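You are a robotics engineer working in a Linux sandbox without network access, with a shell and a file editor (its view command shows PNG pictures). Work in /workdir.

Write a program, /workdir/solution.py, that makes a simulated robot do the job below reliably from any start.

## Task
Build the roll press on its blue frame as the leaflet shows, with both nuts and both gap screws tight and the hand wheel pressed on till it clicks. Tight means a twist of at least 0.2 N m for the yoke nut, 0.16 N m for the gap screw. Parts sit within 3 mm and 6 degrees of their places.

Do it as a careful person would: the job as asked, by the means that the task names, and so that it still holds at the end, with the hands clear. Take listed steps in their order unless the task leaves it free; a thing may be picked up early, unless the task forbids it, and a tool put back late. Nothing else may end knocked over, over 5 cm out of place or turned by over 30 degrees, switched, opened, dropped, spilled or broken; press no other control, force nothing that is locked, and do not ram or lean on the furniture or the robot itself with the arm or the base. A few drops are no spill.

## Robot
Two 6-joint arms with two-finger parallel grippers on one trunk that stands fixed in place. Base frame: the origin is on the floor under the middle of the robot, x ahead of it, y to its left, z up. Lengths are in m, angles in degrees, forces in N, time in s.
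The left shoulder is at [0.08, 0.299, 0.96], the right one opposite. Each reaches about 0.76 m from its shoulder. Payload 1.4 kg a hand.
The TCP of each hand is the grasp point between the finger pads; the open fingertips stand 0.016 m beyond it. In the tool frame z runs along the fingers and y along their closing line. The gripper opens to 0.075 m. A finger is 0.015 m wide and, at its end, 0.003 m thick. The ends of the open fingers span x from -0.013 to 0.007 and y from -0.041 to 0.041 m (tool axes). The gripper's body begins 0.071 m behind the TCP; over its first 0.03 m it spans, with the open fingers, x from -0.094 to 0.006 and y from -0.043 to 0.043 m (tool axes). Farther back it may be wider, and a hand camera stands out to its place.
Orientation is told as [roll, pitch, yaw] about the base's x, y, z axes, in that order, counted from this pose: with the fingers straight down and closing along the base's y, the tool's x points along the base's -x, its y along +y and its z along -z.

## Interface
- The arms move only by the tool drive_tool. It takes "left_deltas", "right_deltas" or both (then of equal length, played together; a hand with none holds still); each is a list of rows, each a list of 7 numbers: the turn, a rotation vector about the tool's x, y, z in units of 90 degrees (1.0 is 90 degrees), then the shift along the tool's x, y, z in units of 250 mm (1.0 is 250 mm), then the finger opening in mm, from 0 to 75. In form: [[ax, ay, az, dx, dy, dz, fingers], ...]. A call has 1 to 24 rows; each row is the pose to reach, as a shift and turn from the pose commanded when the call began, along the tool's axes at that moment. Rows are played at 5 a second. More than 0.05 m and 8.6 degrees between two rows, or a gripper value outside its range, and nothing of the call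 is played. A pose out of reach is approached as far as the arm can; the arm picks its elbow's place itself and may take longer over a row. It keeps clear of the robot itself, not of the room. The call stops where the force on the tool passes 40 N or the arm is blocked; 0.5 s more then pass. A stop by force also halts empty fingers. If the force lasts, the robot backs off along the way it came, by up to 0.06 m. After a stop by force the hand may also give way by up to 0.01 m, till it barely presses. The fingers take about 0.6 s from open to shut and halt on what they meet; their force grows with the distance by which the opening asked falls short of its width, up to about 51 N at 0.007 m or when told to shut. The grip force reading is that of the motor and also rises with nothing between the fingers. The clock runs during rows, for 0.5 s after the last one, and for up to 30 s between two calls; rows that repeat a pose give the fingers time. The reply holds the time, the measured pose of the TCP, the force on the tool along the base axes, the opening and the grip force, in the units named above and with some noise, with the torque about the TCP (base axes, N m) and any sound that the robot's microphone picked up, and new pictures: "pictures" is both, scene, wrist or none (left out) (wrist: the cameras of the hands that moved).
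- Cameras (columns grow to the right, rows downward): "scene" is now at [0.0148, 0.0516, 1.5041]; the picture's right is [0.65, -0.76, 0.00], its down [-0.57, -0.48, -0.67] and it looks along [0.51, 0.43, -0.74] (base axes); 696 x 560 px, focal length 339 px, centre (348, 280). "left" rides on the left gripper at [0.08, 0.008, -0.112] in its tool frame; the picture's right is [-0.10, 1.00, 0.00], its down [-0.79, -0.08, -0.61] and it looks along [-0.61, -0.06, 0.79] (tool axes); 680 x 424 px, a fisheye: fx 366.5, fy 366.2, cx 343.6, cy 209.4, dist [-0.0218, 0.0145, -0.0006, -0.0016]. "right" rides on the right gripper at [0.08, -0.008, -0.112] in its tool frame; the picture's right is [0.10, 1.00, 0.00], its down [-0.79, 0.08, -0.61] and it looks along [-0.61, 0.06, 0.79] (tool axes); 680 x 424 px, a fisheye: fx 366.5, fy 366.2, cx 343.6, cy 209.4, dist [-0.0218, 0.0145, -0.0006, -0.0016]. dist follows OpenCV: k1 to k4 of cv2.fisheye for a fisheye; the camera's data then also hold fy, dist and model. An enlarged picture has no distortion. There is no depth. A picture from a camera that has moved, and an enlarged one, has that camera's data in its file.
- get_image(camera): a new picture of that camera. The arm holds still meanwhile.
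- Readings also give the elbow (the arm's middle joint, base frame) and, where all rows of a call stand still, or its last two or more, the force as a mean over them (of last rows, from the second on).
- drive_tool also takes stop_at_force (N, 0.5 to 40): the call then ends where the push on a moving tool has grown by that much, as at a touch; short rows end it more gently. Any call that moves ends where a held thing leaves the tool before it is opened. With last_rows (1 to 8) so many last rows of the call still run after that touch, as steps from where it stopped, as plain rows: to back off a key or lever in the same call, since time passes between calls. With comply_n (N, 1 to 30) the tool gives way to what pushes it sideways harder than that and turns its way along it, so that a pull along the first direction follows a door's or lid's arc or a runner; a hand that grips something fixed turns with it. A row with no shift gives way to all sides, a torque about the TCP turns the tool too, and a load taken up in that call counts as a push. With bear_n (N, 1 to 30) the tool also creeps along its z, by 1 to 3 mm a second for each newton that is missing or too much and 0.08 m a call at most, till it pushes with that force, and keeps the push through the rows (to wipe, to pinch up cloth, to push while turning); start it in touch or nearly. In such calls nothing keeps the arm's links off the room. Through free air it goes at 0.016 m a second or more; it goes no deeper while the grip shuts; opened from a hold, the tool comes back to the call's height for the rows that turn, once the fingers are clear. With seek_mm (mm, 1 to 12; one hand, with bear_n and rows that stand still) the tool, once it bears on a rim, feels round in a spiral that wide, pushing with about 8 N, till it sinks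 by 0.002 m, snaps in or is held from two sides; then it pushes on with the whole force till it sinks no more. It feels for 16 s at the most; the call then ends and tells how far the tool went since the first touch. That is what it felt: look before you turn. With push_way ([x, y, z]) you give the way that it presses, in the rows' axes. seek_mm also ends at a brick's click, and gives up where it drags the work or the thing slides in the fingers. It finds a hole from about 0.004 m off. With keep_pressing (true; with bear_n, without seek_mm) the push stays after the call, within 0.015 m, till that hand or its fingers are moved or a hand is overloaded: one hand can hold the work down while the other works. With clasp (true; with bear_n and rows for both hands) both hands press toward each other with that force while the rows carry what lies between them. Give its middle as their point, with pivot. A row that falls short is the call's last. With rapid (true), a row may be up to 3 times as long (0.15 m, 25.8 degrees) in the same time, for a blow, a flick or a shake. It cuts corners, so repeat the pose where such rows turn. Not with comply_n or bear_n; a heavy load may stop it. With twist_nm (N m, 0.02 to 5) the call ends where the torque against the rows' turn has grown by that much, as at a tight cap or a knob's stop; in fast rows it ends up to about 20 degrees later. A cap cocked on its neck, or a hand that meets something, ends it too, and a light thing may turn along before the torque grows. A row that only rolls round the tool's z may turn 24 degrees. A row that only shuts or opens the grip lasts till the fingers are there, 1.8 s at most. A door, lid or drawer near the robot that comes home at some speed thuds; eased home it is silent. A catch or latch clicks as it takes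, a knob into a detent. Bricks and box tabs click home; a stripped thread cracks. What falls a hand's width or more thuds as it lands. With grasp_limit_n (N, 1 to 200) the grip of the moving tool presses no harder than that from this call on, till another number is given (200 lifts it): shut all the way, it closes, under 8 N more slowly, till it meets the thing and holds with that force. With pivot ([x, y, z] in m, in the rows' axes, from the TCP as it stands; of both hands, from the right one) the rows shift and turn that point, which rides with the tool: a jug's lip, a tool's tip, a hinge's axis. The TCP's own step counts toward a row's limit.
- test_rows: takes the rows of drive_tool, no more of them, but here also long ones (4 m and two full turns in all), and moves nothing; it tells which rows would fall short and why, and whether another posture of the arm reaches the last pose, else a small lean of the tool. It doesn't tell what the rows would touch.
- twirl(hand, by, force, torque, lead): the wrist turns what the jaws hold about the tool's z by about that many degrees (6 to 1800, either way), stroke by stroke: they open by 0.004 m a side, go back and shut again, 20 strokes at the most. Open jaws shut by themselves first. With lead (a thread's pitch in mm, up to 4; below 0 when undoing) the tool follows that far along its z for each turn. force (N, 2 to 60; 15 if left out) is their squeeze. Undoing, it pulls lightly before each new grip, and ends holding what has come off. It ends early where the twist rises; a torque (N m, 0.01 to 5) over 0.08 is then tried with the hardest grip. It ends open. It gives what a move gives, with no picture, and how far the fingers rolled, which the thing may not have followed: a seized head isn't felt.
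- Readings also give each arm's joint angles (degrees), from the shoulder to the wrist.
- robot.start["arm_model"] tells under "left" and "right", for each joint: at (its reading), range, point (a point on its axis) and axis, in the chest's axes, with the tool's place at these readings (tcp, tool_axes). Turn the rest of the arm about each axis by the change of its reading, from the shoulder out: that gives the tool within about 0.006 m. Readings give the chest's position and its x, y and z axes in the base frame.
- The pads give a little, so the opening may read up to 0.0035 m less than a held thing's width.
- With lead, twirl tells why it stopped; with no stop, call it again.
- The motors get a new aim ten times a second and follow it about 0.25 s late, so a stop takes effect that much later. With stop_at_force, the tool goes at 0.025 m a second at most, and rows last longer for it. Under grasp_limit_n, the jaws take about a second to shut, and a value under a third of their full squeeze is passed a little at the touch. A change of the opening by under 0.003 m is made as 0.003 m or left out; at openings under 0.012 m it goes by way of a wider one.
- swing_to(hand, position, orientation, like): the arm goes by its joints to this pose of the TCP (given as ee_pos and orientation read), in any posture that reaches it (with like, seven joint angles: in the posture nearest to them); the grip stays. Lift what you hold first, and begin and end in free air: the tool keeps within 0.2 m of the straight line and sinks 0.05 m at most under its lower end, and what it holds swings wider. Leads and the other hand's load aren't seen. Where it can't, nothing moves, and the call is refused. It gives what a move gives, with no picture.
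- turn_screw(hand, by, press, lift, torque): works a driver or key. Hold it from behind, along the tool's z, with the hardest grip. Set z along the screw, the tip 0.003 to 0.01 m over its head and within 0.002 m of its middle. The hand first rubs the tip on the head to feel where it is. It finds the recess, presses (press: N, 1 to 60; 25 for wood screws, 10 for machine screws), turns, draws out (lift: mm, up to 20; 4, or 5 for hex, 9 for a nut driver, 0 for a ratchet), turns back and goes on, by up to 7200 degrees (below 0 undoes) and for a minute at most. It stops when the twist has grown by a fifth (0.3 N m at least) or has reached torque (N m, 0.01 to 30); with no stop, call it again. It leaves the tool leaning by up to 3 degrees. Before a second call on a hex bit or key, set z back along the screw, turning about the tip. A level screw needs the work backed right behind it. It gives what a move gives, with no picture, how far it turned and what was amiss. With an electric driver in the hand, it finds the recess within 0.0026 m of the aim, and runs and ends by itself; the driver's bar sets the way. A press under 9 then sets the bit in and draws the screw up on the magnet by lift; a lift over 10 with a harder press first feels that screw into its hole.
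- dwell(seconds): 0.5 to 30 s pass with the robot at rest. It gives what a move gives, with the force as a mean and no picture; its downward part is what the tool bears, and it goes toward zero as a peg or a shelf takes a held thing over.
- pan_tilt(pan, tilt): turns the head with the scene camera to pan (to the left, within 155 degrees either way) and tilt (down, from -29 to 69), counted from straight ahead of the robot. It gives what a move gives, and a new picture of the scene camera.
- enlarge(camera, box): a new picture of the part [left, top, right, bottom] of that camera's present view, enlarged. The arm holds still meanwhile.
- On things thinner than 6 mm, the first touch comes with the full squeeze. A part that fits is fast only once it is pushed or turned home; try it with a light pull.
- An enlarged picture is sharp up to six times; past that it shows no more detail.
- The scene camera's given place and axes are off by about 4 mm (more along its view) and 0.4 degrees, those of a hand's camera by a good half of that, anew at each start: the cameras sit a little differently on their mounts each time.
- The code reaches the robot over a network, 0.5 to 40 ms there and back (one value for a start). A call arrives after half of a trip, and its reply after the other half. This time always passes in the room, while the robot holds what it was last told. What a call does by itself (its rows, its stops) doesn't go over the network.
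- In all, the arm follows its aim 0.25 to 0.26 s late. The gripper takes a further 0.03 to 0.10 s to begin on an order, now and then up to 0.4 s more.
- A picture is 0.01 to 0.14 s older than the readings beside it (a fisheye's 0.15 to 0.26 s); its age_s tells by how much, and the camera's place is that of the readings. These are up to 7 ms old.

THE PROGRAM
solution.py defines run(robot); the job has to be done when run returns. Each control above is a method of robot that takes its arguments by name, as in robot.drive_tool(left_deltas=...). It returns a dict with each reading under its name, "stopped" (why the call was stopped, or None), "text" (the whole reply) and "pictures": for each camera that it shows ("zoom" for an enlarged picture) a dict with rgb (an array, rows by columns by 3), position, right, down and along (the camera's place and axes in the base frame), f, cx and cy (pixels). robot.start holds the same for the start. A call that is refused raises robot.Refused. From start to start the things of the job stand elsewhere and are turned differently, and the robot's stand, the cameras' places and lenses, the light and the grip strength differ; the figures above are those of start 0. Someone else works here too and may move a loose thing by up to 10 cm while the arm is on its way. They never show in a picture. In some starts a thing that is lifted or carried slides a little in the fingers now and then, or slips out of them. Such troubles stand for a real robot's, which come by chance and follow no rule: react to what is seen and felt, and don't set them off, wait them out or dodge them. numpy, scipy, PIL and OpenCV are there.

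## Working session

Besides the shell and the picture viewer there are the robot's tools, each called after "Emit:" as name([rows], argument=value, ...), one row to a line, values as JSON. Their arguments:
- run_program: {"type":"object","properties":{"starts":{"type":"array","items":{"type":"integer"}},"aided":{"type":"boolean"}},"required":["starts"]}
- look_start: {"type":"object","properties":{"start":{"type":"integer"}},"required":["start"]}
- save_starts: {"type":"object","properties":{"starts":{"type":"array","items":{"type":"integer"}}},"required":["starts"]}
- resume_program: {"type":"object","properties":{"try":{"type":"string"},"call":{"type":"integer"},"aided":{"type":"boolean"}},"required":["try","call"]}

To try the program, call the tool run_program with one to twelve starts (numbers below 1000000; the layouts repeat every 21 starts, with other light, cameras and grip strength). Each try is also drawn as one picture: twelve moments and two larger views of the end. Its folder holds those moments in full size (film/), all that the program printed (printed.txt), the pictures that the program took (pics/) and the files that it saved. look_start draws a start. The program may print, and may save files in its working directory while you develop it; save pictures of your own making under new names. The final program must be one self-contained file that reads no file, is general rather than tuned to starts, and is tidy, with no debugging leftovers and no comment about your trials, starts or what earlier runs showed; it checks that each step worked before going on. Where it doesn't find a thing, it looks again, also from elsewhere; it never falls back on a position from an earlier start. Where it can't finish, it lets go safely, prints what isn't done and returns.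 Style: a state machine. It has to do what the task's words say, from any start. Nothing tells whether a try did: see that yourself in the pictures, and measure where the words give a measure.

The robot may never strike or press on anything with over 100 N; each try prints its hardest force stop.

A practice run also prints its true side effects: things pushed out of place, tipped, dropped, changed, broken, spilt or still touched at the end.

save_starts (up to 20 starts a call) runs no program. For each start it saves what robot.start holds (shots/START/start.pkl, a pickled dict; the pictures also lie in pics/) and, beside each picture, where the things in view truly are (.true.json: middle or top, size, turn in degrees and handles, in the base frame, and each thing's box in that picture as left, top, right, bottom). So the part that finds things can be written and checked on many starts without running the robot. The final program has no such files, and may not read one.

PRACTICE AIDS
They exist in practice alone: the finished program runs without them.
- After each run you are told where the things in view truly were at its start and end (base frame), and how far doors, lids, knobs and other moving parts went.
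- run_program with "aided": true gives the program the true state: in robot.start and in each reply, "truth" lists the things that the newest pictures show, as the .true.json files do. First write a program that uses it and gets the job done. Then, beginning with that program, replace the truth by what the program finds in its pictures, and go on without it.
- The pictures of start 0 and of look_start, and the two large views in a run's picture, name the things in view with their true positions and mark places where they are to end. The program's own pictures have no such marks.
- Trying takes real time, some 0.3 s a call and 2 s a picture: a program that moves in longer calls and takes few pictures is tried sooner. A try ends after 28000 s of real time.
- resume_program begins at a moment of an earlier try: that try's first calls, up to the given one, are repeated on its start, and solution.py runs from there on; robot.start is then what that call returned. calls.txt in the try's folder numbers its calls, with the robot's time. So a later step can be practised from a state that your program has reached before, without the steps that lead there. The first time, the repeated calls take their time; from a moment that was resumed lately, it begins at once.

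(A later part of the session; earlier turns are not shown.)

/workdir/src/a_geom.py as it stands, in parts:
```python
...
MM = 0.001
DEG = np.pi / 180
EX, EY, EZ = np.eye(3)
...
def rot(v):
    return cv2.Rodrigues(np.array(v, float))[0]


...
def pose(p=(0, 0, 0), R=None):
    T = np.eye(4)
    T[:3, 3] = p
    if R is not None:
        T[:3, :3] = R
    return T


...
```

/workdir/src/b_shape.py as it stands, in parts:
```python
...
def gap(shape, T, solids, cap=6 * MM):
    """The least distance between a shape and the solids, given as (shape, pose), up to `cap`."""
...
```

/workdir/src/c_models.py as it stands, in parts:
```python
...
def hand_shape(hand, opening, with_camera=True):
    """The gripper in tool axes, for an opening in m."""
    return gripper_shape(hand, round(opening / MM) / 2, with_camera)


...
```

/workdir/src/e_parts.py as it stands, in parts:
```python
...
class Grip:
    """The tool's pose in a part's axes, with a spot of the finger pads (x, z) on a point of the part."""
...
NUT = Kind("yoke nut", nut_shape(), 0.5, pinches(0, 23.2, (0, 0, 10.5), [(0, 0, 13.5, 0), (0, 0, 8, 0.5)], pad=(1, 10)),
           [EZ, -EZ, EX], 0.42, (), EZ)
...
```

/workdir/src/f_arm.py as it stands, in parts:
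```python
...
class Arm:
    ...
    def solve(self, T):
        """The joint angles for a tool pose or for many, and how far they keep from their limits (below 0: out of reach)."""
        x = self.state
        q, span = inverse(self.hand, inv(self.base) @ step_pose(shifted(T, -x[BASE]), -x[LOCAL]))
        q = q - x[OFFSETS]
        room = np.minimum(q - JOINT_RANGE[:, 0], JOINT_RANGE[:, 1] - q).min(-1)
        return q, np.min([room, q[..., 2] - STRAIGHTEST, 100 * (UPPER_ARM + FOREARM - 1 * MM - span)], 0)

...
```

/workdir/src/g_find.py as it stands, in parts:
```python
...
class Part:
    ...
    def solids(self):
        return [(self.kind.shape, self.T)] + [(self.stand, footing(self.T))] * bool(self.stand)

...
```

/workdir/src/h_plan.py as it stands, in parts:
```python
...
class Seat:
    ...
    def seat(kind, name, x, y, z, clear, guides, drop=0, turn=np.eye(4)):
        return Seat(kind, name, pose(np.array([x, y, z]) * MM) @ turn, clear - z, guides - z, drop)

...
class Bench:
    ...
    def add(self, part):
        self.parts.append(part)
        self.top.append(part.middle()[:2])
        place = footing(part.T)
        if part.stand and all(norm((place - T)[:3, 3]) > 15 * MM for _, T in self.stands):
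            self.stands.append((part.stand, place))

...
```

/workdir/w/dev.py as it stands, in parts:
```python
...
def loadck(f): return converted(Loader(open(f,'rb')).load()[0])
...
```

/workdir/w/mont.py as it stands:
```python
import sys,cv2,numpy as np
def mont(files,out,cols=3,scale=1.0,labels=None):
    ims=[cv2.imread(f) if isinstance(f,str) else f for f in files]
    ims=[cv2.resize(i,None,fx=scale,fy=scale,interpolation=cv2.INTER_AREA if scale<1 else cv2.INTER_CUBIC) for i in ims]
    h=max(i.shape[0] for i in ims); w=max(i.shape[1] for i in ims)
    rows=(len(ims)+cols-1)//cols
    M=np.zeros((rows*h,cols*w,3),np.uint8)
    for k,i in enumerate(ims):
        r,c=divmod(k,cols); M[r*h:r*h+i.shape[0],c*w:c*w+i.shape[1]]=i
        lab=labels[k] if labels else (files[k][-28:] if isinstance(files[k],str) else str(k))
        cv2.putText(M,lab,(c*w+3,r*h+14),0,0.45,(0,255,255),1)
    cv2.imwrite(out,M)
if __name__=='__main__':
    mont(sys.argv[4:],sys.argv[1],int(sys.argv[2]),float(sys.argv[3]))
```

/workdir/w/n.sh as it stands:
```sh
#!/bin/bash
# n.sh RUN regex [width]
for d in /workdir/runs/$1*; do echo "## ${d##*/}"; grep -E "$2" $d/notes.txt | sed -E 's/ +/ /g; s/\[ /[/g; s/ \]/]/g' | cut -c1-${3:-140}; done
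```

```bash
cd /workdir; cat w/devlib.py; cat w/x51.py; cat w/dev.py | head -80; w/n.sh 038_start204 'winding|stroke|knob|twists|TROUBLE|first' 130 | head -70
```

```text
# ---------------------------------------------------------------- development only
import glob, io, os, pickle, time, traceback
UNITS = np.array([MM] * 3 + [DEG] * 3)
np.set_printoptions(precision=2, suppress=True, linewidth=200)
DEV = dict(n=0, pic=0, log=[], t=0.0, robot=None, stop=None)
def note(*a):
    with open("notes.txt", "a") as f:
        print(f"[{DEV['n']} {DEV['t']:.0f}s]", *[round(float(x), 3) if isinstance(x, (float, np.floating)) else x for x in a], file=f)
def trace(tag, arm, **k):
    DEV["log"].append(dict(tag=tag, n=DEV["n"], hand=arm.hand, q=arm.q.copy(), angles=arm.angles(), state=arm.state.copy(), wrench=np.r_[arm.force, arm.torque], weight=arm.weight, width=arm.width, **k))
    if tag == "settled": note("  settled", k["tries"], round(k["size"], 2), k["miss"] / UNITS)
    if tag == "locate": note("  locate", round(k["share"], 2), k["step"] / UNITS, "chi", round(k["chi"], 1))
def replay(shape, T, info, view, blockers, search, fit):
    if DEV.get("kept") == (DEV["n"], id(shape)): return
    DEV["kept"] = (DEV["n"], id(shape))
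    name = [k.name for k in KINDS if k.shape is shape] + ["frame" if shape in (FRAME, YOKED) else "other"]
    v = view.at(view.T); v.rgb = cv2.imencode(".jpg", view.rgb, [cv2.IMWRITE_JPEG_QUALITY, 96, cv2.IMWRITE_JPEG_SAMPLING_FACTOR, cv2.IMWRITE_JPEG_SAMPLING_FACTOR_444])[1]; v.cache = {}
    with open(f"k{DEV['n']:04d}_{name[0].replace(' ', '')}.pkl", "wb") as f: Saver(f).dump((shape, T, info, v, blockers, search, fit))
def _names():
    d = {id(v): ("g", k) for k, v in globals().items() if isinstance(v, (type, Shape)) and getattr(v, "__module__", __name__) == __name__}
    for i, k in enumerate(KINDS):
        d[id(k)] = ("K", i); d[id(k.shape)] = ("S", i)
        d.update({id(g): ("G", (i, j)) for j, g in enumerate(k.grips)})
    d[id(DEV["robot"])] = ("r", 0); d.pop(id(None), None)
    return d
class Old: pass
VERBOSE = False
OLD_KINDS = {"lower half": HALF, "upper half": HALF, "double": DOUBLE, "lower roll": LOWER_ROLL, "upper roll": UPPER_ROLL, "yoke": YOKE, "nut": NUT, "screw": SCREW, "table": TABLE, "wheel": WHEEL}
OLD_SHAPES = {k: v.shape for k, v in OLD_KINDS.items()}
OLD_STANDS = {"lower roll": RACK, "upper roll": RACK, "screw": SCREW_BLOCK, "wheel": CRADLE}
def converted(job):
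    """An old checkpoint at a choose state, in the new classes."""
    if not job.seats or not isinstance(job.seats[0].kind, str): return job
    seats = press_seats(); done = len(seats) - len(job.seats)
    bench = Bench(job.bench.base); bench.stands = job.bench.stands
    bench.top += [T[:2, 3] for _, T in bench.stands] + [np.array([-0.2, -0.1]), np.array([-0.2, 0.1])] * (done > 0)
    bench.press += [(s.kind.shape, s.T) for s in seats[:done]]
    for p in job.bench.parts:
        over = turned(np.eye(4), HALF.shape.middle, np.pi * EY) if p.kind == "upper half" else np.eye(4)
        bench.add(Part(OLD_KINDS[p.kind], p.T @ over, OLD_STANDS.get(p.kind)))
    job.bench, job.seats, job.hands = bench, seats[done:], job.arms
    job.height = job.winding = None
    for a in job.arms: a.load = None
    return job
class Saver(pickle.Pickler):
    def persistent_id(s, o):
        if not hasattr(s, "names"): s.names = _names()
        if isinstance(o, dict) and "pictures" in o and "text" in o: return ("v", {k: v for k, v in o.items() if k != "pictures"})
        if isinstance(o, Shape) and hasattr(o, "key"): return ("h", o.key)
        return s.names.get(id(o))
class Loader(pickle.Unpickler):
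    def persistent_load(s, p):
        return {"g": lambda k: globals().get(k, Old), "s": OLD_SHAPES.get, "t": OLD_STANDS.get, "K": lambda i: KINDS[i], "S": lambda i: KINDS[i].shape, "G": lambda k: KINDS[k[0]].grips[k[1]], "r": lambda k: DEV["robot"], "v": lambda k: k, "h": lambda k: gripper_shape(*k)}[p[0]](p[1])
_gripper_shape = gripper_shape
def gripper_shape(*k):
    s = _gripper_shape(*k); s.key = k; return s
class Counting:
    def __init__(s, robot): s.r = robot; s.start = robot.start; s.Refused = robot.Refused
    def __getattr__(s, name):
        def call(**k):
            r = getattr(s.r, name)(**k); DEV["n"] += 1; DEV["t"] = r.get("t", DEV["t"])
            for cam, p in r.get("pictures", {}).items():
                if name in ("enlarge", "get_image"): DEV["last"] = (DEV["n"], cam)
            if r.get("stopped"): note("STOPPED", name, r["stopped"])
            if r.get("heard"): note("HEARD", r["heard"])
            for line in r["text"].splitlines():
                if "short" in line.lower(): note("SHORT", line[:160])
            return r
        return call
def checkpoint(job, state):
    name = state.__name__
    note("==", name, job.seats[0].name if job.seats else "")
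    if job.wide is not None: job.wide.cache = {}
    wide = job.wide.rgb if job.wide is not None else None
    if job.wide is not None: job.wide.rgb = None
    for a in job.arms + job.hands: a.lens.rgb = None
    with open(f"c{DEV['n']:04d}_{name}.ck", "wb") as f: Saver(f).dump((job, name, DEV["n"]))
    if job.wide is not None: job.wide.rgb = wide
    pickle.dump(DEV["log"], open("log.pkl", "wb"))
    if STOP and STOP(job, name): raise SystemExit
def develop(robot):
    DEV["robot"] = Counting(robot)
    try:
        if RESUME and robot.start["t"] > 0:
            job, name, DEV["n"] = Loader(open(RESUME, "rb")).load()
            job = converted(job)
            fresh = Job(type("R", (), dict(start=pickle.load(open("/workdir/shots/1/start.pkl", "rb")))))
            for k, v in fresh.__dict__.items(): job.__dict__.setdefault(k, v)
            for a in job.arms:
                for k, v in fresh.hands[0].__dict__.items(): a.__dict__.setdefault(k, np.copy(v) if isinstance(v, np.ndarray) else v)
            if EXPERIMENT: EXPERIMENT(job)
            else: job.run(getattr(job, RESUME_STATE or name))
        else:
            job = Job(DEV["robot"]); job.run(job.begin)
    except SystemExit: pass
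    except Exception:
        note(traceback.format_exc()); print(traceback.format_exc()[-600:])
    pickle.dump(DEV["log"], open("log.pkl", "wb"))
    return True
RESUME = RESUME_STATE = STOP = EXPERIMENT = None
def snap(job, arm=None, at=None, r=0.05, tag=""):
    """Save close pictures of a spot from the scene camera and the hand camera."""
    at = job.move.seat.at(job.move.seat.entry)[:3, 3] if at is None else np.asarray(at, float)
    job.wide.rgb = np.zeros((560, 696, 3), np.uint8) if job.wide.rgb is None else job.wide.rgb
    v = enlarged(job.robot, job.wide, around(at, r, (-r, r)))
    if v is not None: cv2.imwrite(f"s{DEV['n']:04d}_scene{tag}.jpg", v.rgb[:, :, ::-1])
    if arm is not None:
        v = arm.look(around(at, 0.6 * r, (-0.6 * r, 0.6 * r)), 70); cv2.imwrite(f"s{DEV['n']:04d}_hand{tag}.jpg", v.rgb[::-1, ::-1, ::-1])
def brief(r):
    return " | ".join(l for l in r["text"].splitlines() if not l.startswith(("left_", "right_", "t:", "chest", "head ")))[:500]

def offset(job):
    T, seat = job.move.arm.held(), job.move.seat
    return pose_step(seat.T, T @ inv(seat.kind.own_turn(seat.T[:3, :3].T @ T[:3, :3]))) / UNITS
def keep_views(views):
    out = []
    for view in views:
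        if view is not None:
            v = view.at(view.T); v.rgb = cv2.imencode(".jpg", view.rgb, [cv2.IMWRITE_JPEG_QUALITY, 96, cv2.IMWRITE_JPEG_SAMPLING_FACTOR, cv2.IMWRITE_JPEG_SAMPLING_FACTOR_444])[1]; v.cache = {}; out.append(v)
    with open(f"v{DEV['n']:04d}.pkl", "wb") as f: Saver(f).dump(out)
def _miss(job, bearing, h=0):
    w = job.winding; T = w.seat.at(job.height + h) @ pose(R=rot(bearing * EZ))
    A = inv(T) @ w.arm.tool()
    return (A[:3, 3] - w.grip.T[:3, 3]) / MM, rotvec(A[:3, :3] @ w.grip.T[:3, :3].T) / DEG
def EXPERIMENT(job):
    w = job.winding; arm = w.arm
    apart, light = w.grip.width + 10 * MM, w.grip.width - 4.5 * MM
    def rep(tag, bearing, h, pic=False):
        note(tag, *_miss(job, bearing, h), arm.force.round(0), round(arm.width / MM, 1), (arm.q / DEG).round(1))
        if pic:
            snap(job, None, w.seat.T[:3, 3] + 0.02 * EZ, 0.05, tag)
            v = arm.picture(around(w.seat.T[:3, 3] + 0.015 * EZ, 0.03, (-0.03, 0.03)), 70); cv2.imwrite(f"s{DEV['n']:04d}_hand{tag}.jpg", v.rgb[::-1, ::-1, ::-1])
    for h, op in ((25 * MM, apart), (0, light)):
        arm.go(w.tool(w.low, job.height + h)); T = w.tool(w.low, job.height + h); arm.settle(T, T[:3, 3], tolerance(1.5 * MM, 1.5 * MM, 2 * DEG, EZ), 5)
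        back, forth = (arm.leading(w.arc(*ends, job.height + h, 8 * DEG))[2] for ends in ((w.low, w.high), (w.high, w.low)))
        aims = [arm.resting(arm.angles()), *back, back[-1], arm.resting(arm.solve(w.tool(w.high, job.height + h))[0])]
        arm.send(aims, openings=[apart] * len(aims), rapid=True); rep("back", w.high, h)
        arm.grip(op)
        note("last aims", np.array(forth[-4:]) / DEG, w.arc(w.high, w.low, job.height + h, 8 * DEG)[-4:] / DEG)
        arm.send(forth, rapid=True); rep("forth", w.low, h, True)
        arm.wait(); rep("wait", w.low, h, True)
        arm.grip(apart)
import glob,os,pickle,json,sys
for _f in sorted(glob.glob('/workdir/src/*.py'))+['/workdir/w/devlib.py']: exec(compile(open(_f).read(),_f,'exec'))
def note(*a): print(*[round(float(x), 3) if isinstance(x, (float, np.floating)) else x for x in a])
def replay(*a): pass
np.set_printoptions(precision=2,suppress=True,linewidth=170)
sys.path.insert(0,'/workdir/w')
from mont import mont
def loadpic(f):
    f=f[:-4] if f.endswith('.png') else f
    p=pickle.load(open(f+'.pkl','rb')) if os.path.exists(f+'.pkl') else json.load(open(f+'.json'))
    p['rgb']=cv2.imread(f+'.png')[:,:,::-1].copy(); return p
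def loadkept(f):
    a=list(Loader(open(f,'rb')).load()); a[3].rgb=cv2.imdecode(a[3].rgb,1); return a
def loadck(f): return converted(Loader(open(f,'rb')).load()[0])
def draw(view,items,flip=False,scale=1,crop=None,pad=25):
    im=cv2.resize(view.rgb[:,:,::-1],None,fx=scale,fy=scale,interpolation=cv2.INTER_CUBIC).copy(); allu=[]
    for sh,T in items:
        P,_,_,col,cont,_=sh.outline(apply(inv(T),view.T[:3,3]))
        u=(view.project(apply(T,P))+.5)*scale-.5; allu.append(u)
        for q,c in zip(u,cont):
            if np.abs(q).max()<5000: cv2.circle(im,(int(q[0]*16),int(q[1]*16)),10,(0,255,0) if c else (255,0,255),-1,cv2.LINE_AA,4)
    if crop:
        u=allu[-1]; a=np.maximum(u.min(0)-pad,0).astype(int); b=(u.max(0)+pad).astype(int); im=im[a[1]:b[1],a[0]:b[0]]
    return im[::-1,::-1].copy() if flip else im
def drawres(v,shape,T,bl,scale=2,reach=5,flip=True):
    im=cv2.resize((255*(v.rgb/255)**.75).astype(np.uint8)[:,:,::-1],None,fx=scale,fy=scale,interpolation=cv2.INTER_CUBIC).copy()
    P,uv,nr,col,con,idx=seen_edges(shape,T,v,bl); off,w=nearest_edges(v,uv,nr,col,con,reach)
    for u,n,o,k,c in zip((uv+.5)*scale-.5,nr,off,w,con):
        a=tuple((u*16).astype(int)); b=tuple(((u+n*o*scale*4)*16).astype(int))
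        if k>.05: cv2.line(im,a,b,(0,0,255),1,cv2.LINE_AA,4)
        cv2.circle(im,a,20,((0,255,0) if c else (255,0,255)) if k>.05 else (255,255,0),-1,cv2.LINE_AA,4)
    return im[::-1,::-1].copy() if flip else im
## 038_start204
[348 545s] first stroke 84
[351 553s] == reach_knob left yoke nut
[351 553s] winding left [0.77 0. -0.64] -90.0 40.0
[354 555s] knob 0.71 [-0.04 0.04 6.58 -0.06 -0.02 -0.]
[356 563s] stroke [-5.89 -1.89 -0.24] [0. 0. 0.] [-4.4 -1.59 -0.3] 0.04 22.2
[357 569s] stroke [-4.33 -0.39 2.07] [-2.94 0. -0.12] [-3.6 -1.99 0.4] 0.07 22.0
[358 574s] stroke [-2.95 0.02 2.49] [-5.11 0. 0.91] [-3.9 -1.79 1.] 0.08 22.2
[359 579s] stroke [-0.32 -0.55 1.63] [-6.58 0. 2.16] [-2. -2.6 1.2] 0.06 22.4
[360 584s] stroke [1.29 -0.51 1.03] [-6.74 0. 2.98] [-1.7 -1.4 0.4] 0.06 22.4
[361 589s] stroke [0.46 -0.96 1.2] [-6.1 0. 3.49] [-2.6 -1.8 -0.1] 0.09 22.4
[364 590s] knob 0.76 [0.13 0.33 5.09 -0.2 -0.03 -0.]
[365 596s] stroke [-0.95 -0.12 0.16] [-5.87 0. 4.09] [-3.4 -1.19 -0.4] 0.06 22.2
[366 602s] stroke [0.84 0.37 1.21] [-6.35 0. 4.17] [-2.2 -0.9 0.3] 0.05 22.4
[367 607s] stroke [-0.57 -0.48 -1.64] [-5.93 0. 4.77] [-3.8 -1.49 -0.4] 0.07 22.2
[368 612s] stroke [0.61 -0. -0.37] [-6.22 0. 3.96] [-2.4 -2.5 -0.1] 0.05 22.4
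[369 617s] stroke [1.57 0.39 0.26] [-5.91 0. 3.77] [-2.1 -1.5 -0.2] 0.03 22.4
[370 622s] stroke [0.41 -0.84 -0.26] [-5.13 0. 3.9] [-4. -1.49 -0.7] 0.07 22.2
[373 623s] knob 0.85 [-0.24 0.29 3.22 -0.13 0. -0.]
[374 629s] stroke [1.69 -0.2 0.21] [-4.92 0. 3.77] [-4.1 -0.89 0.3] 0.08 22.2
[375 635s] stroke [0.9 -1.06 -0.89] [-4.08 0. 3.87] [-2.3 -1.9 0.2] 0.07 22.4
[376 640s] stroke [-0.67 -1.26 -0.9] [-3.63 0. 3.43] [-2.7 -1.99 0.6] 0.03 22.2
[377 645s] stroke [-0.49 -0.88 0.15] [-3.96 0. 2.98] [-3.1 -1.29 -0.5] 0.06 22.2
[378 650s] stroke [-0.75 -1.44 0.5] [-4.21 0. 3.05] [-3.2 -2.29 0.1] 0.08 22.2
[379 655s] stroke [-0.24 -1.11 -0.26] [-4.58 0. 3.3] [-2.3 -1.9 0.1] 0.07 22.2
[382 656s] knob 0.86 [-0.02 0.07 1.35 -0.08 -0.06 -0.]
[383 662s] stroke [0.56 -1.35 0.21] [-4.7 0. 3.17] [-3.8 -0.89 -0.2] 0.06 22.2
[384 667s] stroke [0.84 -0.67 -0.6] [-4.42 0. 3.28] [-3.1 -0.79 0.9] 0.07 22.2
[385 673s] stroke [-0.27 -1.04 -0.07] [-4. 0. 2.98] [-2.8 -1.09 -0.9] 0.05 22.2
[386 678s] stroke [-0.17 -0.67 -0.16] [-4.13 0. 2.94] [-3.1 -1.89 0.3] 0.07 22.2
[387 683s] stroke [-0.03 -1.3 1.04] [-4.22 0. 2.86] [-2.6 -1.6 0.3] 0.07 22.2
[388 688s] stroke [-4.23 -1.82 -2.69] [-4.23 0. 3.38] [-2.41 -2.9 -0.2] 0.13 22.0
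[391 689s] knob 0.76 [0.21 0.01 -0.52 -0.03 -0.01 -0.]
[394 694s] knob 0.68 [-0.51 -0.29 -0.43 -0.07 -0.08 0.]
[404 704s] twists [0. 0.18 0.22 0.24 0.22 0.27 0.32 0.29]
[408 707s] knob 0.71 [-0.36 -0.23 -0.65 -0.07 -0.02 0.]
[413 723s] TROUBLE the yoke nut is not where it was seen
[441 759s] first stroke 63
[444 766s] == reach_knob right yoke nut
[444 766s] winding right [0.94 0. -0.34] -35.0 85.0
[447 770s] knob 0.68 [-1.03 -0.52 6.7 -0.02 0.07 -0.]
[449 777s] stroke [-2.66 -1.31 3.51] [0. 0. 0.] [0.69 -3.9 -0.3] 0.1 22.4
[450 782s] stroke [-1.68 0.05 0.9] [-1.33 0. 1.75] [1.19 -3.4 -0.3] 0.08 22.2
[451 788s] stroke [-1.49 -0.12 1.73] [-2.17 0. 2.2] [1.19 -3.2 -0.1] 0.08 22.2
[452 793s] stroke [-1.38 0.01 0.49] [-2.92 0. 3.07] [1.49 -3.6 0.7] 0.05 22.2
[453 798s] stroke [0.31 -0.05 -0.64] [-3.61 0. 3.31] [0.79 -4. 0.3] 0.07 22.2
[454 803s] stroke [-0.17 -1.52 1.12] [-3.45 0. 2.99] [-0.01 -3.6 0.4] 0.06 22.2
[457 804s] knob 0.46 [-0.63 -0.5 6.08 0.09 -0.01 0.]
[458 810s] stroke [0.64 -0.23 0.85] [-3.54 0. 3.55] [0.59 -4.2 -0.1] 0.06 22.2
[459 815s] stroke [0.67 0.01 -0.58] [-3.22 0. 3.98] [-0.61 -4.2 0.5] 0.08 22.2
[460 820s] stroke [1.54 -1.26 0.67] [-2.88 0. 3.68] [2.19 -4.4 -0.3] 0.14 22.2
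[461 826s] stroke [0.71 -1.35 -1.29] [-2.11 0. 4.02] [0.89 -4. -1.1] 0.07 22.2
[462 831s] stroke [0.52 -0.76 -1.07] [-1.76 0. 3.38] [-1.61 -4.8 -1.] 0.08 22.4
[463 836s] stroke [0.96 -1.88 2.44] [-1.5 0. 2.84] [2.49 -3.9 -0.2] 0.06 22.2
[467 837s] knob 0.5 [-0.21 -0.24 4.56 0. -0. 0.]
[468 843s] stroke [0.38 -0.57 0.28] [-1.02 0. 4.06] [0.49 -3.6 -0.2] 0.07 22.2
[469 848s] stroke [0.36 -1.63 0.21] [-0.83 0. 4.21] [0.49 -4.6 0.1] 0.09 22.2
[470 854s] stroke [-0.19 -1.29 -1.18] [-0.65 0. 4.31] [1.19 -3.4 -1.] 0.07 22.2
[471 859s] stroke [0.05 -0.84 0.48] [-0.74 0. 3.72] [0.69 -5.5 0.2] 0.1 22.2
[472 864s] stroke [-0.15 -1.69 -1.33] [-0.72 0. 3.96] [0.39 -2.9 -0.1] 0.06 22.2
[473 869s] stroke [-0.59 0.77 -0.36] [-0.79 0. 3.29] [-0.41 -4.4 0.1] 0.09 22.2
[476 870s] knob 0.66 [-0.4 -0.57 2.45 0.05 -0.04 -0.]
[477 876s] stroke [0.17 0.33 -0.19] [-1.09 0. 3.11] [-0.01 -4.8 0.1] 0.09 22.2
[478 881s] stroke [-0.22 -1.62 0.41] [-1. 0. 3.02] [-0.31 -4.4 0.1] 0.11 22.2
[479 886s] stroke [-0.43 -1.4 0.51] [-1.11 0. 3.22] [-0.31 -3.9 0.] 0.1 22.2
[480 892s] stroke [-0.64 -0.83 -0.5] [-1.33 0. 3.48] [0.89 -4.7 0.1] 0.07 22.2
[481 897s] stroke [-0.06 -0.28 0.48] [-1.65 0. 3.23] [1.49 -3.6 0.4] 0.06 22.2
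[482 902s] stroke [-0.63 0.22 -0.99] [-1.68 0. 3.47] [-0.31 -4. 0.] 0.09 22.2
[485 903s] knob 0.65 [-0.22 -0.35 -0.33 -0.02 -0. 0.]
[486 909s] stroke [-1.48 -2.35 -1.97] [-1.99 0. 2.98] [0.69 -3.6 -0.5] 0.09 22.2
```

```bash
cd /workdir; w/n.sh 038_start210 'winding|stroke|knob |twists|TROUBLE|STOPPED|first' 120 | tail -42; w/n.sh 038_start20[349] 'winding|first str' 120
```

```text
[574 1118s] stroke [9.34 1.63 0.3] [-4.92 0. 0.07] [1.34 -0.5 0.2] 0.48 29.2
[577 1120s] knob 0.84 [-0.34 1.31 2.97 -0.17 -0.03 3.04]
[578 1126s] stroke [-1.73 0.04 -0.56] [-0.25 0. 0.21] [2.61 -1.92 0.3] 0.54 29.2
[579 1131s] stroke [-2.64 0.4 0.53] [-1.11 0. -0.07] [2.75 -1.36 0.3] 0.6 29.2
[580 1136s] stroke [-2.46 0.6 -0.42] [-2.43 0. 0.2] [2.04 -1.78 -0.6] 0.49 29.2
[583 1137s] knob 0.88 [-0.37 1.4 3.3 -0.18 -0.05 3.25]
[583 1137s] TROUBLE the left gap screw does not go down
[583 1137s] == reach_knob left gap screw
[583 1137s] winding left [0. 0. -1.] -80.0 50.0
[586 1141s] knob 0.91 [-0.17 1.49 3.87 -0.18 -0.03 3.46]
[588 1149s] stroke [-1.16 0.18 -1.69] [0. 0. 0.] [1.9 -1.21 0.5] 0.53 29.2
[589 1154s] stroke [-2.9 0.91 0.75] [-0.58 0. -0.84] [1.63 -0.22 1.1] 0.52 29.2
[590 1159s] stroke [-3.84 1.46 0.03] [-2.03 0. -0.47] [1.69 -1.56 0.2] 0.59 29.2
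[591 1164s] stroke [9.04 2. -0.12] [-3.95 0. -0.45] [3.54 0.12 -0.4] 0.52 29.2
[592 1169s] stroke [-1.94 0.33 0.25] [0.57 0. -0.51] [1.4 -2.27 0.7] 0.55 29.2
[595 1170s] knob 0.89 [-0.18 1.45 3.3 -0.19 -0.01 3.13]
[596 1176s] stroke [-2.41 0.52 -0.19] [-0.4 0. -0.39] [3.04 -1.08 1.9] 0.53 29.2
[597 1182s] stroke [-3.46 1.46 0.05] [-1.61 0. -0.48] [1.13 -1.14 1.] 0.57 29.2
[598 1187s] stroke [8.73 2.01 0.36] [-3.34 0. -0.45] [1.56 0.98 -0.1] 0.52 29.2
[601 1188s] knob 0.84 [-0.48 1.46 3.19 -0.19 -0.06 3.32]
[601 1188s] TROUBLE the left gap screw does not go down
[601 1188s] == reach_knob left gap screw
[601 1188s] winding left [0. 0. -1.] -80.0 50.0
[604 1192s] knob 0.9 [-0.18 1.52 4. -0.18 -0.03 3.44]
[606 1200s] stroke [-2. 0.53 -0.14] [0. 0. 0.] [2.54 -0.86 0.2] 0.54 29.2
[607 1205s] stroke [-2.7 0.89 -0.07] [-1. 0. -0.07] [1.83 -1.56 -0.1] 0.54 29.2
[608 1210s] stroke [-2.97 1.29 0.94] [-2.35 0. -0.11] [1.83 -2.13 -0.1] 0.54 29.2
[609 1215s] stroke [-3.1 1.45 0.21] [-3.83 0. 0.36] [2.61 -1.78 0.9] 0.57 29.2
[610 1220s] STOPPED drive_tool stopped in row 21 (left hand): the held thing left the tool; the commanded pose is now th
[610 1220s] TROUBLE the hand is held up at the left gap screw
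[610 1220s] == reach_knob left gap screw
[610 1220s] winding left [0. 0. -1.] -80.0 50.0
[614 1224s] knob 0.91 [-0.2 1.52 3.9 -0.19 -0.03 3.41]
[616 1231s] stroke [-2.03 0.49 0.99] [0. 0. 0.] [1.34 -1.63 0.5] 0.54 29.2
[617 1237s] stroke [-2.39 1.03 -0.2] [-1.02 0. 0.5] [1.47 -2.62 0.1] 0.58 29.2
[618 1242s] stroke [-2.66 1.55 -0.14] [-2.21 0. 0.39] [1.55 -1.28 1.6] 0.55 29.2
[619 1247s] stroke [-2.72 1.66 1.14] [-3.54 0. 0.32] [0.9 -2.9 1.1] 0.54 29.2
[620 1252s] stroke [-2.83 1.58 0.08] [-4.9 0. 0.89] [1.55 -2.13 0.] 0.57 29.2
[623 1253s] knob 0.89 [-0.34 1.32 3.1 -0.17 -0.04 3.14]
[624 1259s] stroke [-2.89 1.26 -0.33] [-6.32 0. 0.93] [1.27 -1.42 0.8] 0.51 29.2
[625 1265s] STOPPED drive_tool stopped in row 23 (left hand): the held thing left the tool; the commanded pose is now th
[625 1265s] TROUBLE the hand is held up at the left gap screw
## 038_start203
[359 564s] first stroke 77
[362 572s] winding left [0.77 0. -0.64] -90.0 40.0
[443 763s] first stroke 70
[446 770s] winding right [0.94 0. -0.34] -35.0 80.0
[489 914s] winding right [0.94 0. -0.34] -35.0 80.0
[498 938s] winding right [0.94 0. -0.34] -35.0 80.0
[507 966s] winding right [0.94 0. -0.34] -35.0 80.0
[559 1031s] first stroke 56
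[562 1038s] winding left [0.94 0. -0.34] -65.0 40.0
[673 1258s] first stroke 63
[676 1265s] winding right [0.77 0. -0.64] -25.0 50.0
## 038_start204
[348 545s] first stroke 84
[351 553s] winding left [0.77 0. -0.64] -90.0 40.0
[441 759s] first stroke 63
[444 766s] winding right [0.94 0. -0.34] -35.0 85.0
[488 920s] winding right [0.94 0. -0.34] -35.0 85.0
[498 952s] winding right [0.94 0. -0.34] -35.0 85.0
[576 1050s] first stroke 63
[580 1058s] winding left [0.94 0. -0.34] -65.0 40.0
[683 1272s] first stroke 56
[686 1278s] winding right [0.77 0. -0.64] -30.0 50.0
## 038_start209
[340 548s] first stroke 56
[343 554s] winding left [0.77 0. -0.64] -90.0 40.0
[359 608s] winding left [0.77 0. -0.64] -90.0 40.0
[387 712s] winding left [0.77 0. -0.64] -90.0 40.0
[393 723s] winding left [0.77 0. -0.64] -90.0 40.0
[399 737s] winding left [0.77 0. -0.64] -90.0 40.0
[464 825s] first stroke 63
[467 832s] winding right [0.94 0. -0.34] -35.0 85.0
[548 1022s] first stroke 56
[551 1028s] winding left [0.87 0. -0.5] -65.0 40.0
[653 1240s] first stroke 56
[656 1246s] winding right [0.87 0. -0.5] -35.0 45.0
[679 1304s] winding right [0.87 0. -0.5] -35.0 45.0
[692 1336s] winding right [0.87 0. -0.5] -35.0 45.0
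```

```bash
cd /workdir; sed -n 1,159p src/c_models.py
```

```text
# ---------------------------------------------------------------- the press and its parts
# Frame axes: x from its front to its back, y toward the gears, z up from the bench. Sizes in mm.

STAND_Y, STUD_X, BLOCK_X = 66.0, 25.6, 46.0
SILL_TOP, POST_TOP, STUD_TOP, PIN_TOP, BLOCK_TOP, PEG_TOP = 31.1, 105.5, 127.4, 116.5, 35.3, 44.9
HALF_HIGH, DOUBLE_HIGH, YOKE_HIGH, NUT_HIGH, SCREW_HIGH, KNOB_FOOT = 18.0, 34.3, 12.0, 18.0, 53.0, 39.3
SHAFT_END, HUB_SEAT, HUB_END, TEETH = 102.0, 81.5, 32.8, 17


def mirrored(a, b):
    return [(a, b), (-b, -a)]


def polygon(n, r, centre=(0, 0)):
    a = np.arange(n) * 2 * np.pi / n
    return np.c_[np.cos(a), np.sin(a)] * r + centre


def frame_shape():
    s = Shape(2.5)
    s.box((-69.2, 69.2), (-104.7, 104.7), (0, 12.9), "blue", 1.9)
    for y in mirrored(57, 75):
        s.box((-36, 36), y, (12.9, SILL_TOP), "blue", 1.8)
        for x in mirrored(15.3, 36):
            s.box(x, y, (SILL_TOP, POST_TOP), "blue", 2.6)
    for x in mirrored(35.8, 56.2):
        s.box(x, (-22, 22), (12.9, BLOCK_TOP), "blue", 2.9)
    for i in (-1, 1):
        for j in (-1, 1):
            top, r, chamfer = (PIN_TOP, 3.85, 1.6) if i == j else (STUD_TOP, 3.78, 1.05)
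            s.rod((i * STUD_X, j * STAND_Y, POST_TOP), EZ, top - POST_TOP, r, "steel", (0, chamfer))
            s.rod((i * BLOCK_X, j * 11, BLOCK_TOP), EZ, PEG_TOP - BLOCK_TOP, 2.9, "steel", (0, 0.6))
            s.prism(polygon(6, 7, (i * 58, j * 93)), 12.9, 18.8, "steel")
    return s


def bearing_shape(high, groove_down):
    s = Shape(1.2)
    a, w, g = 14.95, 12.5, 7.4
    s.box((-g, g), (-w, w), (g * groove_down, high - g), "bronze", edges=False)
    for x in mirrored(g, a):
        s.box(x, (-w, w), (0, high), "bronze", edges=False)
    for z, up, grooved, arc in ((high, 1, True, (100, 260)), (0, -1, groove_down, (-80, 80))):
        for i in (-1, 1):
            s.edge((i * a, -9, z), (i * a, 9, z), up * EZ, i * EX, 0.2, "bronze", FREE)
            for x in mirrored(8, 14.5) if grooved else [(-14.5, 14.5)]:
                s.edge((x[0], i * w, z), (x[1], i * w, z), up * EZ, i * EY, 0.6, "bronze", FREE)
            if grooved:
                s.edge((i * g, -12, z), (i * g, 12, z), up * EZ, -i * EX, 0, "bronze", FREE)
                s.ring(np.array([0, i * w, z]), EY, g + 0.2, (0, i), (-1, 0), "bronze", arc, FREE)
    for x in mirrored(a, 19.7):
        for y in mirrored(9.55, w):
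            s.box(x, y, (0.1, high - 0.1), "bronze", 0.25)
    return s.done()


def roll_shape(long_end):
    s = Shape(1.6)
    s.rod((0, -35.4, 0), EY, 70.8, 16.4, "steel", (0.7, 0.7))
    for i in (-1, 1):
        s.rod((0, i * 35.4, 0), i * EY, 17.6, 9, "steel")
        s.ring(np.array([0, i * 35.5, 0]), i * EY, 9.1, (0, 1), (1, 0), "steel", owner=FREE)
        s.rod((0, i * 53, 0), i * EY, 28, 6.8, "steel")
    s.rod((0, 81, 0), EY, 9, 14.2, "black")
    tooth = np.array([(13.5, -1.4), (16, -1.4), (18.1, -0.35), (18.1, 0.35), (16, 1.4), (13.5, 1.4)])
    for a in np.arange(TEETH) * 2 * np.pi / TEETH:
        s.prism(tooth @ rot(a * EZ)[:2, :2], 81, 90, "black", axes=(0, 2, 1))
    if long_end:
        s.rod((0, -81, 0), -EY, SHAFT_END - 81, 6, "steel", (0, 1))
    return s.done()


def shaft_shape():
    s = Shape(1.0)
    s.rod((0, -86, 0), -EY, SHAFT_END - 86, 6, "steel", (0, 1))
    return s.done()


def add_yoke(s, z):
    x, c = 35.9, 3.1
    for a, b in mirrored(54, 78):
        outline = [(-x, a + c), (c - x, a), (x - c, a), (x, a + c), (x, b - c), (x - c, b), (c - x, b), (-x, b - c)]
        s.prism(outline, z, z + YOKE_HIGH, "yellow", 0.8)
    s.box((-12.2, 12.2), (-54, 54), (z, z + YOKE_HIGH), "yellow", 0.8)
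    return s


def nut_shape():
    s = Shape(0.8)
    s.rod((0, 0, 0), EZ, 6, 7.6, "bronze", (0.4, 0))
    s.rod((0, 0, 6), EZ, NUT_HIGH - 6, 11.6, "bronze")
    s.ring(np.array([0, 0, NUT_HIGH]), EZ, 4.5, (0, 1), (-1, 0), "bronze", owner=FREE)
    return s.done()


def screw_shape():
    s = Shape(1.2)
    s.rod((0, 0, 0), EZ, KNOB_FOOT, 3.9, "steel", (0.8, 0))
    s.star((0, 0, KNOB_FOOT), EZ, SCREW_HIGH - KNOB_FOOT, 15.6, 1.65, 12, "red")
    return s.done()


def table_shape():
    s = Shape(1.5)
    s.box((-10, 10), (-20, 20), (0, 27.8), "white", 0.1)
    s.box((-20.9, 20.9), (-27, 27), (27.8, 30.8), "white", 0.2)
    for y in mirrored(24, 27):
        s.box((-20.9, 20.9), y, (30.8, 36.8), "white", 0.2)
    return s.done()


def wheel_shape():
    s = Shape(1.5)
    s.star((0, 0, 0), EY, 14, 31.2, 3, 14, "black")
    s.rod((0, 14, 0), EY, HUB_END - 14, 12, "black")
    s.rod((0, 0, 0), -EY, 1.6, 10, "steel")
    return s.done()


def block_shape(*boxes):
    s = Shape(3.0)
    for box in boxes:
        s.box(*box, "green", edges=False)
    return s.done()


FRAME, YOKED, SHAFT = frame_shape().done(), add_yoke(frame_shape(), POST_TOP).done(), shaft_shape()
# The green stands, about the spot on the bench under the part that they hold.
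RACK = block_shape(((-36, 36), (-55, 55), (0, 5)), *[((-36, 36), y, (5, 23)) for y in mirrored(38, 50)],
                   *[(x, y, (23, 35)) for x in mirrored(10, 36) for y in mirrored(38, 50)])
SCREW_BLOCK = block_shape(((-19, 19), (-19, 19), (0, 26)))
CRADLE = block_shape(((-28, 28), (-20, 34), (0, 4)), ((-27, 27), (-7, 21), (4, 18)))
LEAFLET = block_shape(((160, 320), (-200, 290), (0, 280)))  # the room that it may take up behind the frame
CHEST = block_shape(((-175, 175), (-435, 435), (840, 905)))  # in the robot's base frame

# Cross sections of a finger in tool axes: z, x from and to, inner and outer face beyond the half opening.
FINGER = [(16, -5, 6.8, 0, 3), (0, -20, 6.8, 0.4, 7.5), (-38, -58, 6.8, 2, 19.5), (-54, -95, 6.8, 3, 25), (-62, -95, 6.8, 3, 25.6)]


def hand_shape(hand, opening, with_camera=True):
    """The gripper in tool axes, for an opening in m."""
    return gripper_shape(hand, round(opening / MM) / 2, with_camera)


@lru_cache(maxsize=None)
def gripper_shape(hand, h, with_camera):
    s = Shape(3.0)
    for i in (-1, 1):
        cuts = [[(x, i * (h + y), z) for x, y in ((x0, y0), (x1, y0), (x1, y1), (x0, y1))] for z, x0, x1, y0, y1 in FINGER]
        for a, b in zip(cuts, cuts[1:]):
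            s.hull(a, b, "black", edges=False)
    s.box((-95, 6.8), (-44, 44), (-88, -62), "black", edges=False)
    s.box((-93, -15), (-29, 29), (-150, -88), "black", edges=False)
    s.box((-82, -6), (-38, 38), (-215, -150), "black", edges=False)
    if with_camera:
        y = 7.5 * SIDE[hand]
        s.box((-15, 75), (y - 5, y + 5), (-129, -119), "black", edges=False)
        s.prism(polygon(4, 16, (83, -124)), y - 12, y + 12, "black", edges=False, axes=(0, 2, 1))
    return s.done()
```

```bash
cd /workdir; ls runs/038_start210 | grep -v -E '^(c|k|v)[0-9]' | head; w/n.sh 038_start210 'winding|stroke|knob |twists|TROUBLE|STOPPED|first' 110 | sed -n '/Z/,$p' | head -1; grep -n -E 'start_thread left gap' runs/038_start210/notes.txt; awk '/start_thread left gap/{f=1} f' runs/038_start210/notes.txt | grep -E 'winding|stroke|knob |TROUB|STOP|locate' | sed -E 's/ +/ /g' | cut -c1-110 | head -60
```

```text
calls.txt
film
film.png
log.pkl
notes.txt
pics
printed.txt
solution.py
415:[466 791s] == start_thread left gap screw
[466 791s] first stroke 126
[469 799s] == reach_knob left gap screw
[469 799s] winding left [ 0. 0. -1.] -80.0 50.0
[471 804s] locate 0.76 [-0.73 0.47 0.83 0.04 -0.02 0. ] chi 1.0
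[472 804s] knob 0.87 [-0.21 1.45 10.98 -0.18 -0.03 -3.35]
[474 812s] stroke [-2.34 -0.16 0.52] [0. 0. 0.] [ 2.68 -1.57 0.2 ] 0.04 28.9
[475 817s] stroke [-0.7 0.67 0.15] [-1.17 0. 0.26] [ 0.35 -1.63 0. ] 0.03 29.6
[476 822s] stroke [-1.69 0.8 -0. ] [-1.52 0. 0.33] [ 0.63 -1.35 -0.2 ] 0.06 29.6
[477 827s] stroke [-0.99 1.02 0.08] [-2.36 0. 0.33] [ 0.14 -0.57 -0.1 ] 0.05 29.6
[478 832s] stroke [-0.05 1.35 0.72] [-2.86 0. 0.37] [ 1.83 -0.72 0. ] 0.02 29.2
[479 837s] stroke [-0.02 0.82 -0.74] [-2.89 0. 0.74] [ 0.63 -1.21 -0.7 ] -0.01 29.2
[481 838s] locate 0.79 [-0.11 -0.86 0.21 -0.02 -0.05 -0.02] chi 0.7
[482 838s] knob 0.76 [-0.24 1.41 7.75 -0.16 -0.03 -8.43]
[483 844s] stroke [-0.51 0.71 0.28] [-2.9 0. 0.36] [ 1.13 -0.57 -0.3 ] 0.02 29.6
[484 850s] stroke [0.6 0.92 0.71] [-3.15 0. 0.5 ] [ 1.05 -1.21 -0.7 ] 0.05 29.9
[485 855s] stroke [-0.11 0.49 -0.89] [-2.85 0. 0.85] [ 1.9 -1.07 -0.6 ] 0.04 29.2
[486 860s] stroke [-0.17 0.58 -0.41] [-2.91 0. 0.41] [ 2.04 -1.92 -0.4 ] -0.01 29.2
[487 865s] stroke [-0.68 0.58 0.25] [-3. 0. 0.21] [ 0.84 -1.98 0.4 ] 0.07 29.6
[488 870s] stroke [0.92 0.86 0.95] [-3.33 0. 0.33] [2.12 0.27 0.1 ] 0.04 29.9
[490 871s] locate 0.77 [ 0.02 -1.1 0.24 -0.06 -0.06 -0.09] chi 3.6
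[491 871s] knob 0.88 [-0.32 1.33 4.86 -0.16 -0. 10.37]
[492 877s] stroke [-0.26 0.43 0.67] [-2.87 0. 0.8 ] [ 1.77 0.91 -0.4 ] 0.04 29.6
[493 882s] stroke [-0.52 0.44 -0.29] [-3. 0. 1.14] [ 0.28 -0.28 0.1 ] 0.06 29.2
[494 888s] stroke [-1.05 0.62 0.33] [-3.26 0. 0.99] [ 0.63 -1.35 -0.3 ] 0.09 29.2
[495 893s] stroke [-0.64 1.15 0.01] [-3.79 0. 1.16] [1.77 0.2 0.9 ] 0.2 29.6
[496 898s] stroke [-3.14 0.98 0. ] [-4.1 0. 1.16] [ 1.33 -1.77 0.3 ] 0.54 29.2
[497 903s] stroke [-2.78 1.08 -0.64] [-5.68 0. 1.16] [1.77 0.06 1.1 ] 0.53 29.2
[499 905s] locate 0.72 [-0.46 -0.84 0.06 -0.02 -0.04 -0.15] chi 2.0
[500 905s] knob 0.88 [-0.34 1.34 3.11 -0.18 -0.04 3.28]
[501 911s] stroke [-1.82 0.98 -1. ] [-7.07 0. 0.84] [ 1.76 -0.93 -0.4 ] 0.53 29.2
[502 916s] stroke [10.28 1.35 -0.35] [-7.98 0. 0.34] [1.98 0.27 0.2 ] 0.5 29.2
[503 921s] stroke [-0.91 -0.46 0.14] [-2.84 0. 0.17] [ 2.04 -1.5 0.7 ] 0.53 29.2
[505 922s] locate 0.74 [ 0.83 1.76 0.04 0.01 -0.04 0.26] chi 2.3
[506 922s] knob 0.89 [-0.21 1.5 3.28 -0.2 -0.02 3.18]
[506 922s] TROUBLE the left gap screw does not go down
[506 922s] == reach_knob left gap screw
[506 922s] winding left [ 0. 0. -1.] -80.0 50.0
[508 926s] locate 0.78 [-0.2 1.46 0.15 0.06 0.02 0.13] chi 2.4
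[509 926s] knob 0.91 [-0.15 1.52 4.12 -0.18 -0.02 3.49]
[511 934s] stroke [-2.94 0.43 0.41] [0. 0. 0.] [ 2.19 -0.93 0.7 ] 0.54 29.2
[512 940s] stroke [-3.06 0.43 0.37] [-1.47 0. 0.21] [ 1.48 -0.79 0.2 ] 0.53 29.2
[513 945s] stroke [-2.83 0.93 0.47] [-3. 0. 0.39] [ 2.39 -1.99 0.4 ] 0.56 29.2
[514 950s] stroke [8.86 1.76 0.07] [-4.41 0. 0.63] [1.98 0.7 0.7 ] 0.55 28.9
[515 955s] stroke [-1.83 -0.07 1.04] [0.02 0. 0.66] [ 2.19 -0.51 0.6 ] 0.56 29.2
[517 956s] locate 0.75 [ 0.95 1.05 0.15 -0.02 -0.05 0.22] chi 1.4
[518 956s] knob 0.89 [-0.33 1.41 3.14 -0.19 -0.04 3.38]
[519 962s] stroke [-3.08 1.23 -0.12] [-0.89 0. 1.18] [ 1.41 -1.7 -0.4 ] 0.52 29.2
[520 967s] stroke [-3.16 1.37 -0.56] [-2.43 0. 1.12] [ 1.62 -1.49 0.9 ] 0.53 29.2
[521 972s] stroke [8.63 1.91 1.23] [-4.01 0. 0.84] [2.06 1.19 0.1 ] 0.51 29.2
[523 974s] locate 0.78 [ 0.03 0.27 0.03 -0.01 0. 0.06] chi 0.1
[524 974s] knob 0.83 [-0.45 1.38 2.93 -0.18 -0.04 3.27]
[525 980s] stroke [-2.24 0.36 -0.58] [0.3 0. 1.46] [ 1.69 -1. 0.8 ] 0.54 29.2
[526 985s] stroke [-3.47 1.2 0.71] [-0.82 0. 1.17] [ 1.83 -1.85 -0.6 ] 0.6 29.2
[527 990s] stroke [-3.36 1.53 -0.5 ] [-2.55 0. 1.52] [ 1.41 -1.85 -0.2 ] 0.54 29.2
[529 991s] locate 0.74 [-0.82 -1.62 0.13 -0.01 -0.02 -0.22] chi 2.6
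[530 991s] knob 0.88 [-0.35 1.28 3.16 -0.16 -0.04 3.27]
[530 991s] TROUBLE the left gap screw does not go down
[530 991s] == reach_knob left gap screw
[530 991s] winding left [ 0. 0. -1.] -80.0 50.0
[532 994s] locate 0.77 [-0.31 0.23 0.15 0.03 0.01 -0.01] chi 0.3
```

```bash
cd /workdir; export OMP_NUM_THREADS=1
cat > w/t60.py <<'E'
exec(open('/workdir/w/dev.py').read())
for run in sys.argv[1:]:
    seen=set()
    for f in sorted(glob.glob(f'/workdir/runs/{run}/c*_reach_knob.ck')):
        job=loadck(f); seat=job.seats[0]
        if seat.name in seen: continue
        seen.add(seat.name); solids=job.bench.solids(); kind=seat.kind
        print('##',run,seat.name, round(job.height/MM,1))
        z,wd=(13.5,23.2) if kind is NUT else (46,30.2)
        for arm in job.arms:
            for tilt in (0,20,30,40,50,60,70):
                out=[]
                for d in (1,4,7,10):
                    g=Grip((0,0,z),0,tilt,wd,0,(0,d)); shape=hand_shape(arm.hand,g.wide)
                    bs=np.arange(-180,180,5)*DEG
                    Ts=np.array([seat.T@pose(R=rot(b*EZ))@g.T for b in bs]); q,room=arm.solve(Ts)
                    ok=(room>8*DEG)&(q[:,2]>50*DEG)
                    ok[ok]=[gap(shape,T,solids)>2.5*MM for T in Ts[ok]]
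                    best=[];run_=[]
                    for i in range(len(bs)):
                        run_=run_+[i] if ok[i] else []
                        best=max(best,run_,key=len)
                    if len(best)>6:
                        dq=np.abs(np.diff(q[best],axis=0))/DEG; rows=np.maximum((dq/(5,4,5,9,9,9)).max(1),5/8).sum()
                        out.append(f"d{d}: {bs[best[0]]/DEG:.0f}..{bs[best[-1]]/DEG:.0f} r{rows:.0f}")
                if out: print(arm.hand[0],tilt,' | '.join(out))
E
python3 w/t60.py 038_start204 038_start210 | cut -c1-110
```

```text
## 038_start204 left yoke nut 7.1
l 30 d4: -25..10 r4 | d7: -40..10 r6 | d10: -60..10 r9
l 40 d4: -20..15 r4 | d7: -35..25 r8 | d10: -75..30 r15
l 50 d4: -25..15 r5 | d7: -85..35 r20 | d10: -85..35 r20
l 60 d4: -20..10 r4 | d7: -90..40 r25 | d10: -90..40 r25
l 70 d4: -90..45 r29 | d7: -90..45 r29 | d10: -90..45 r30
r 50 d7: 5..35 r4 | d10: 5..70 r9
r 60 d7: -10..75 r13 | d10: -10..75 r13
r 70 d4: -15..75 r14 | d7: -15..75 r14 | d10: -15..75 r15
## 038_start204 right yoke nut 7.3
l 60 d1: -50..-5 r6 | d4: -50..0 r7 | d7: -55..0 r8 | d10: -55..0 r8
l 70 d1: -50..10 r9 | d4: -50..10 r9 | d7: -50..10 r9 | d10: -50..10 r9
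r 40 d4: 0..30 r4 | d7: 0..30 r4 | d10: 0..50 r6
r 50 d1: -20..40 r9 | d4: -20..40 r9 | d7: -20..50 r10 | d10: -20..70 r14
r 60 d1: -30..40 r11 | d4: -30..45 r12 | d7: -30..60 r14 | d10: -30..75 r18
r 70 d1: -35..55 r15 | d4: -35..80 r21 | d7: -35..80 r21 | d10: -35..80 r22
## 038_start204 left gap screw 9.0
l 40 d1: -55..15 r9 | d4: -55..15 r9 | d7: -55..15 r9 | d10: -55..15 r9
l 50 d1: -60..30 r13 | d4: -60..30 r13 | d7: -60..30 r13 | d10: -60..30 r14
l 60 d1: -65..35 r16 | d4: -65..35 r16 | d7: -65..35 r16 | d10: -65..35 r16
l 70 d1: -75..40 r20 | d4: -75..40 r21 | d7: -70..40 r20 | d10: -85..40 r25
r 50 d4: 20..50 r4 | d7: 20..50 r4 | d10: 20..55 r4
r 60 d1: 0..65 r9 | d4: 0..65 r9 | d7: 0..65 r9 | d10: 0..65 r9
r 70 d1: -10..60 r11 | d4: -10..65 r11 | d7: -10..65 r12 | d10: -10..65 r12
## 038_start204 right gap screw 9.3
l 50 d7: -45..-10 r4 | d10: -55..-10 r6
l 60 d1: -30..5 r5 | d4: -35..5 r6 | d7: -45..5 r7 | d10: -65..5 r10
l 70 d1: -30..15 r8 | d4: -30..15 r8 | d7: -40..15 r9 | d10: -65..15 r13
r 40 d1: -10..30 r5 | d4: -10..40 r6 | d7: -10..50 r8 | d10: -15..65 r11
r 50 d1: -25..30 r8 | d4: -25..35 r9 | d7: -25..45 r10 | d10: -25..75 r16
r 60 d1: -30..30 r10 | d4: -35..35 r13 | d7: -35..45 r14 | d10: -35..85 r23
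r 70 d1: -30..30 r10 | d4: -30..30 r10 | d7: -35..40 r13 | d10: -35..85 r23
## 038_start210 left yoke nut 7.9
l 0 d4: -25..15 r5 | d7: -130..100 r29 | d10: -130..100 r29
l 20 d4: -30..25 r7 | d7: -120..55 r22 | d10: -120..90 r26
l 30 d4: -25..20 r6 | d7: -40..30 r9 | d10: -110..80 r24
l 40 d4: -20..15 r4 | d7: -35..25 r8 | d10: -105..75 r24
l 50 d4: -25..15 r5 | d7: -100..-40 r9 | d10: -20..65 r13
l 60 d4: -20..10 r4 | d7: -20..60 r14 | d10: -15..60 r13
l 70 d4: -85..-40 r11 | d7: -85..-40 r11 | d10: -85..-40 r11
## 038_start210 right yoke nut 7.5
l 0 d1: -20..10 r4 | d4: -20..10 r4 | d7: -145..85 r29 | d10: -145..85 r29
l 20 d1: -30..20 r6 | d4: -30..20 r6 | d7: -115..30 r18 | d10: -135..75 r26
l 30 d1: -35..25 r8 | d4: -30..25 r7 | d7: -30..25 r7 | d10: -130..65 r25
l 40 d1: -45..30 r10 | d4: -40..30 r9 | d7: -40..30 r9 | d10: -125..60 r27
l 50 d1: -50..40 r13 | d4: -55..40 r14 | d7: -120..50 r28 | d10: -115..55 r28
l 60 d1: -50..40 r14 | d4: -50..45 r16 | d7: -55..50 r19 | d10: -55..50 r19
l 70 d1: -50..45 r20 | d4: -50..45 r20 | d7: -50..45 r20 | d10: -50..45 r21
## 038_start210 left gap screw 10.1
l 0 d1: -35..35 r9 | d4: -35..35 r9 | d7: -130..100 r29 | d10: -130..100 r29
l 20 d1: -45..45 r11 | d4: -45..45 r11 | d7: -45..45 r11 | d10: -120..90 r26
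l 30 d1: -50..50 r13 | d4: -50..50 r13 | d7: -50..50 r13 | d10: -110..85 r25
l 40 d1: -55..55 r14 | d4: -55..55 r14 | d7: -55..55 r14 | d10: -55..55 r14
l 50 d1: -60..60 r17 | d4: -60..60 r17 | d7: -60..60 r17 | d10: -60..60 r17
l 60 d1: -65..65 r21 | d4: -65..65 r21 | d7: -65..60 r20 | d10: -65..60 r20
l 70 d1: -75..55 r27 | d4: -75..55 r27 | d7: -70..55 r26 | d10: -85..55 r31
```

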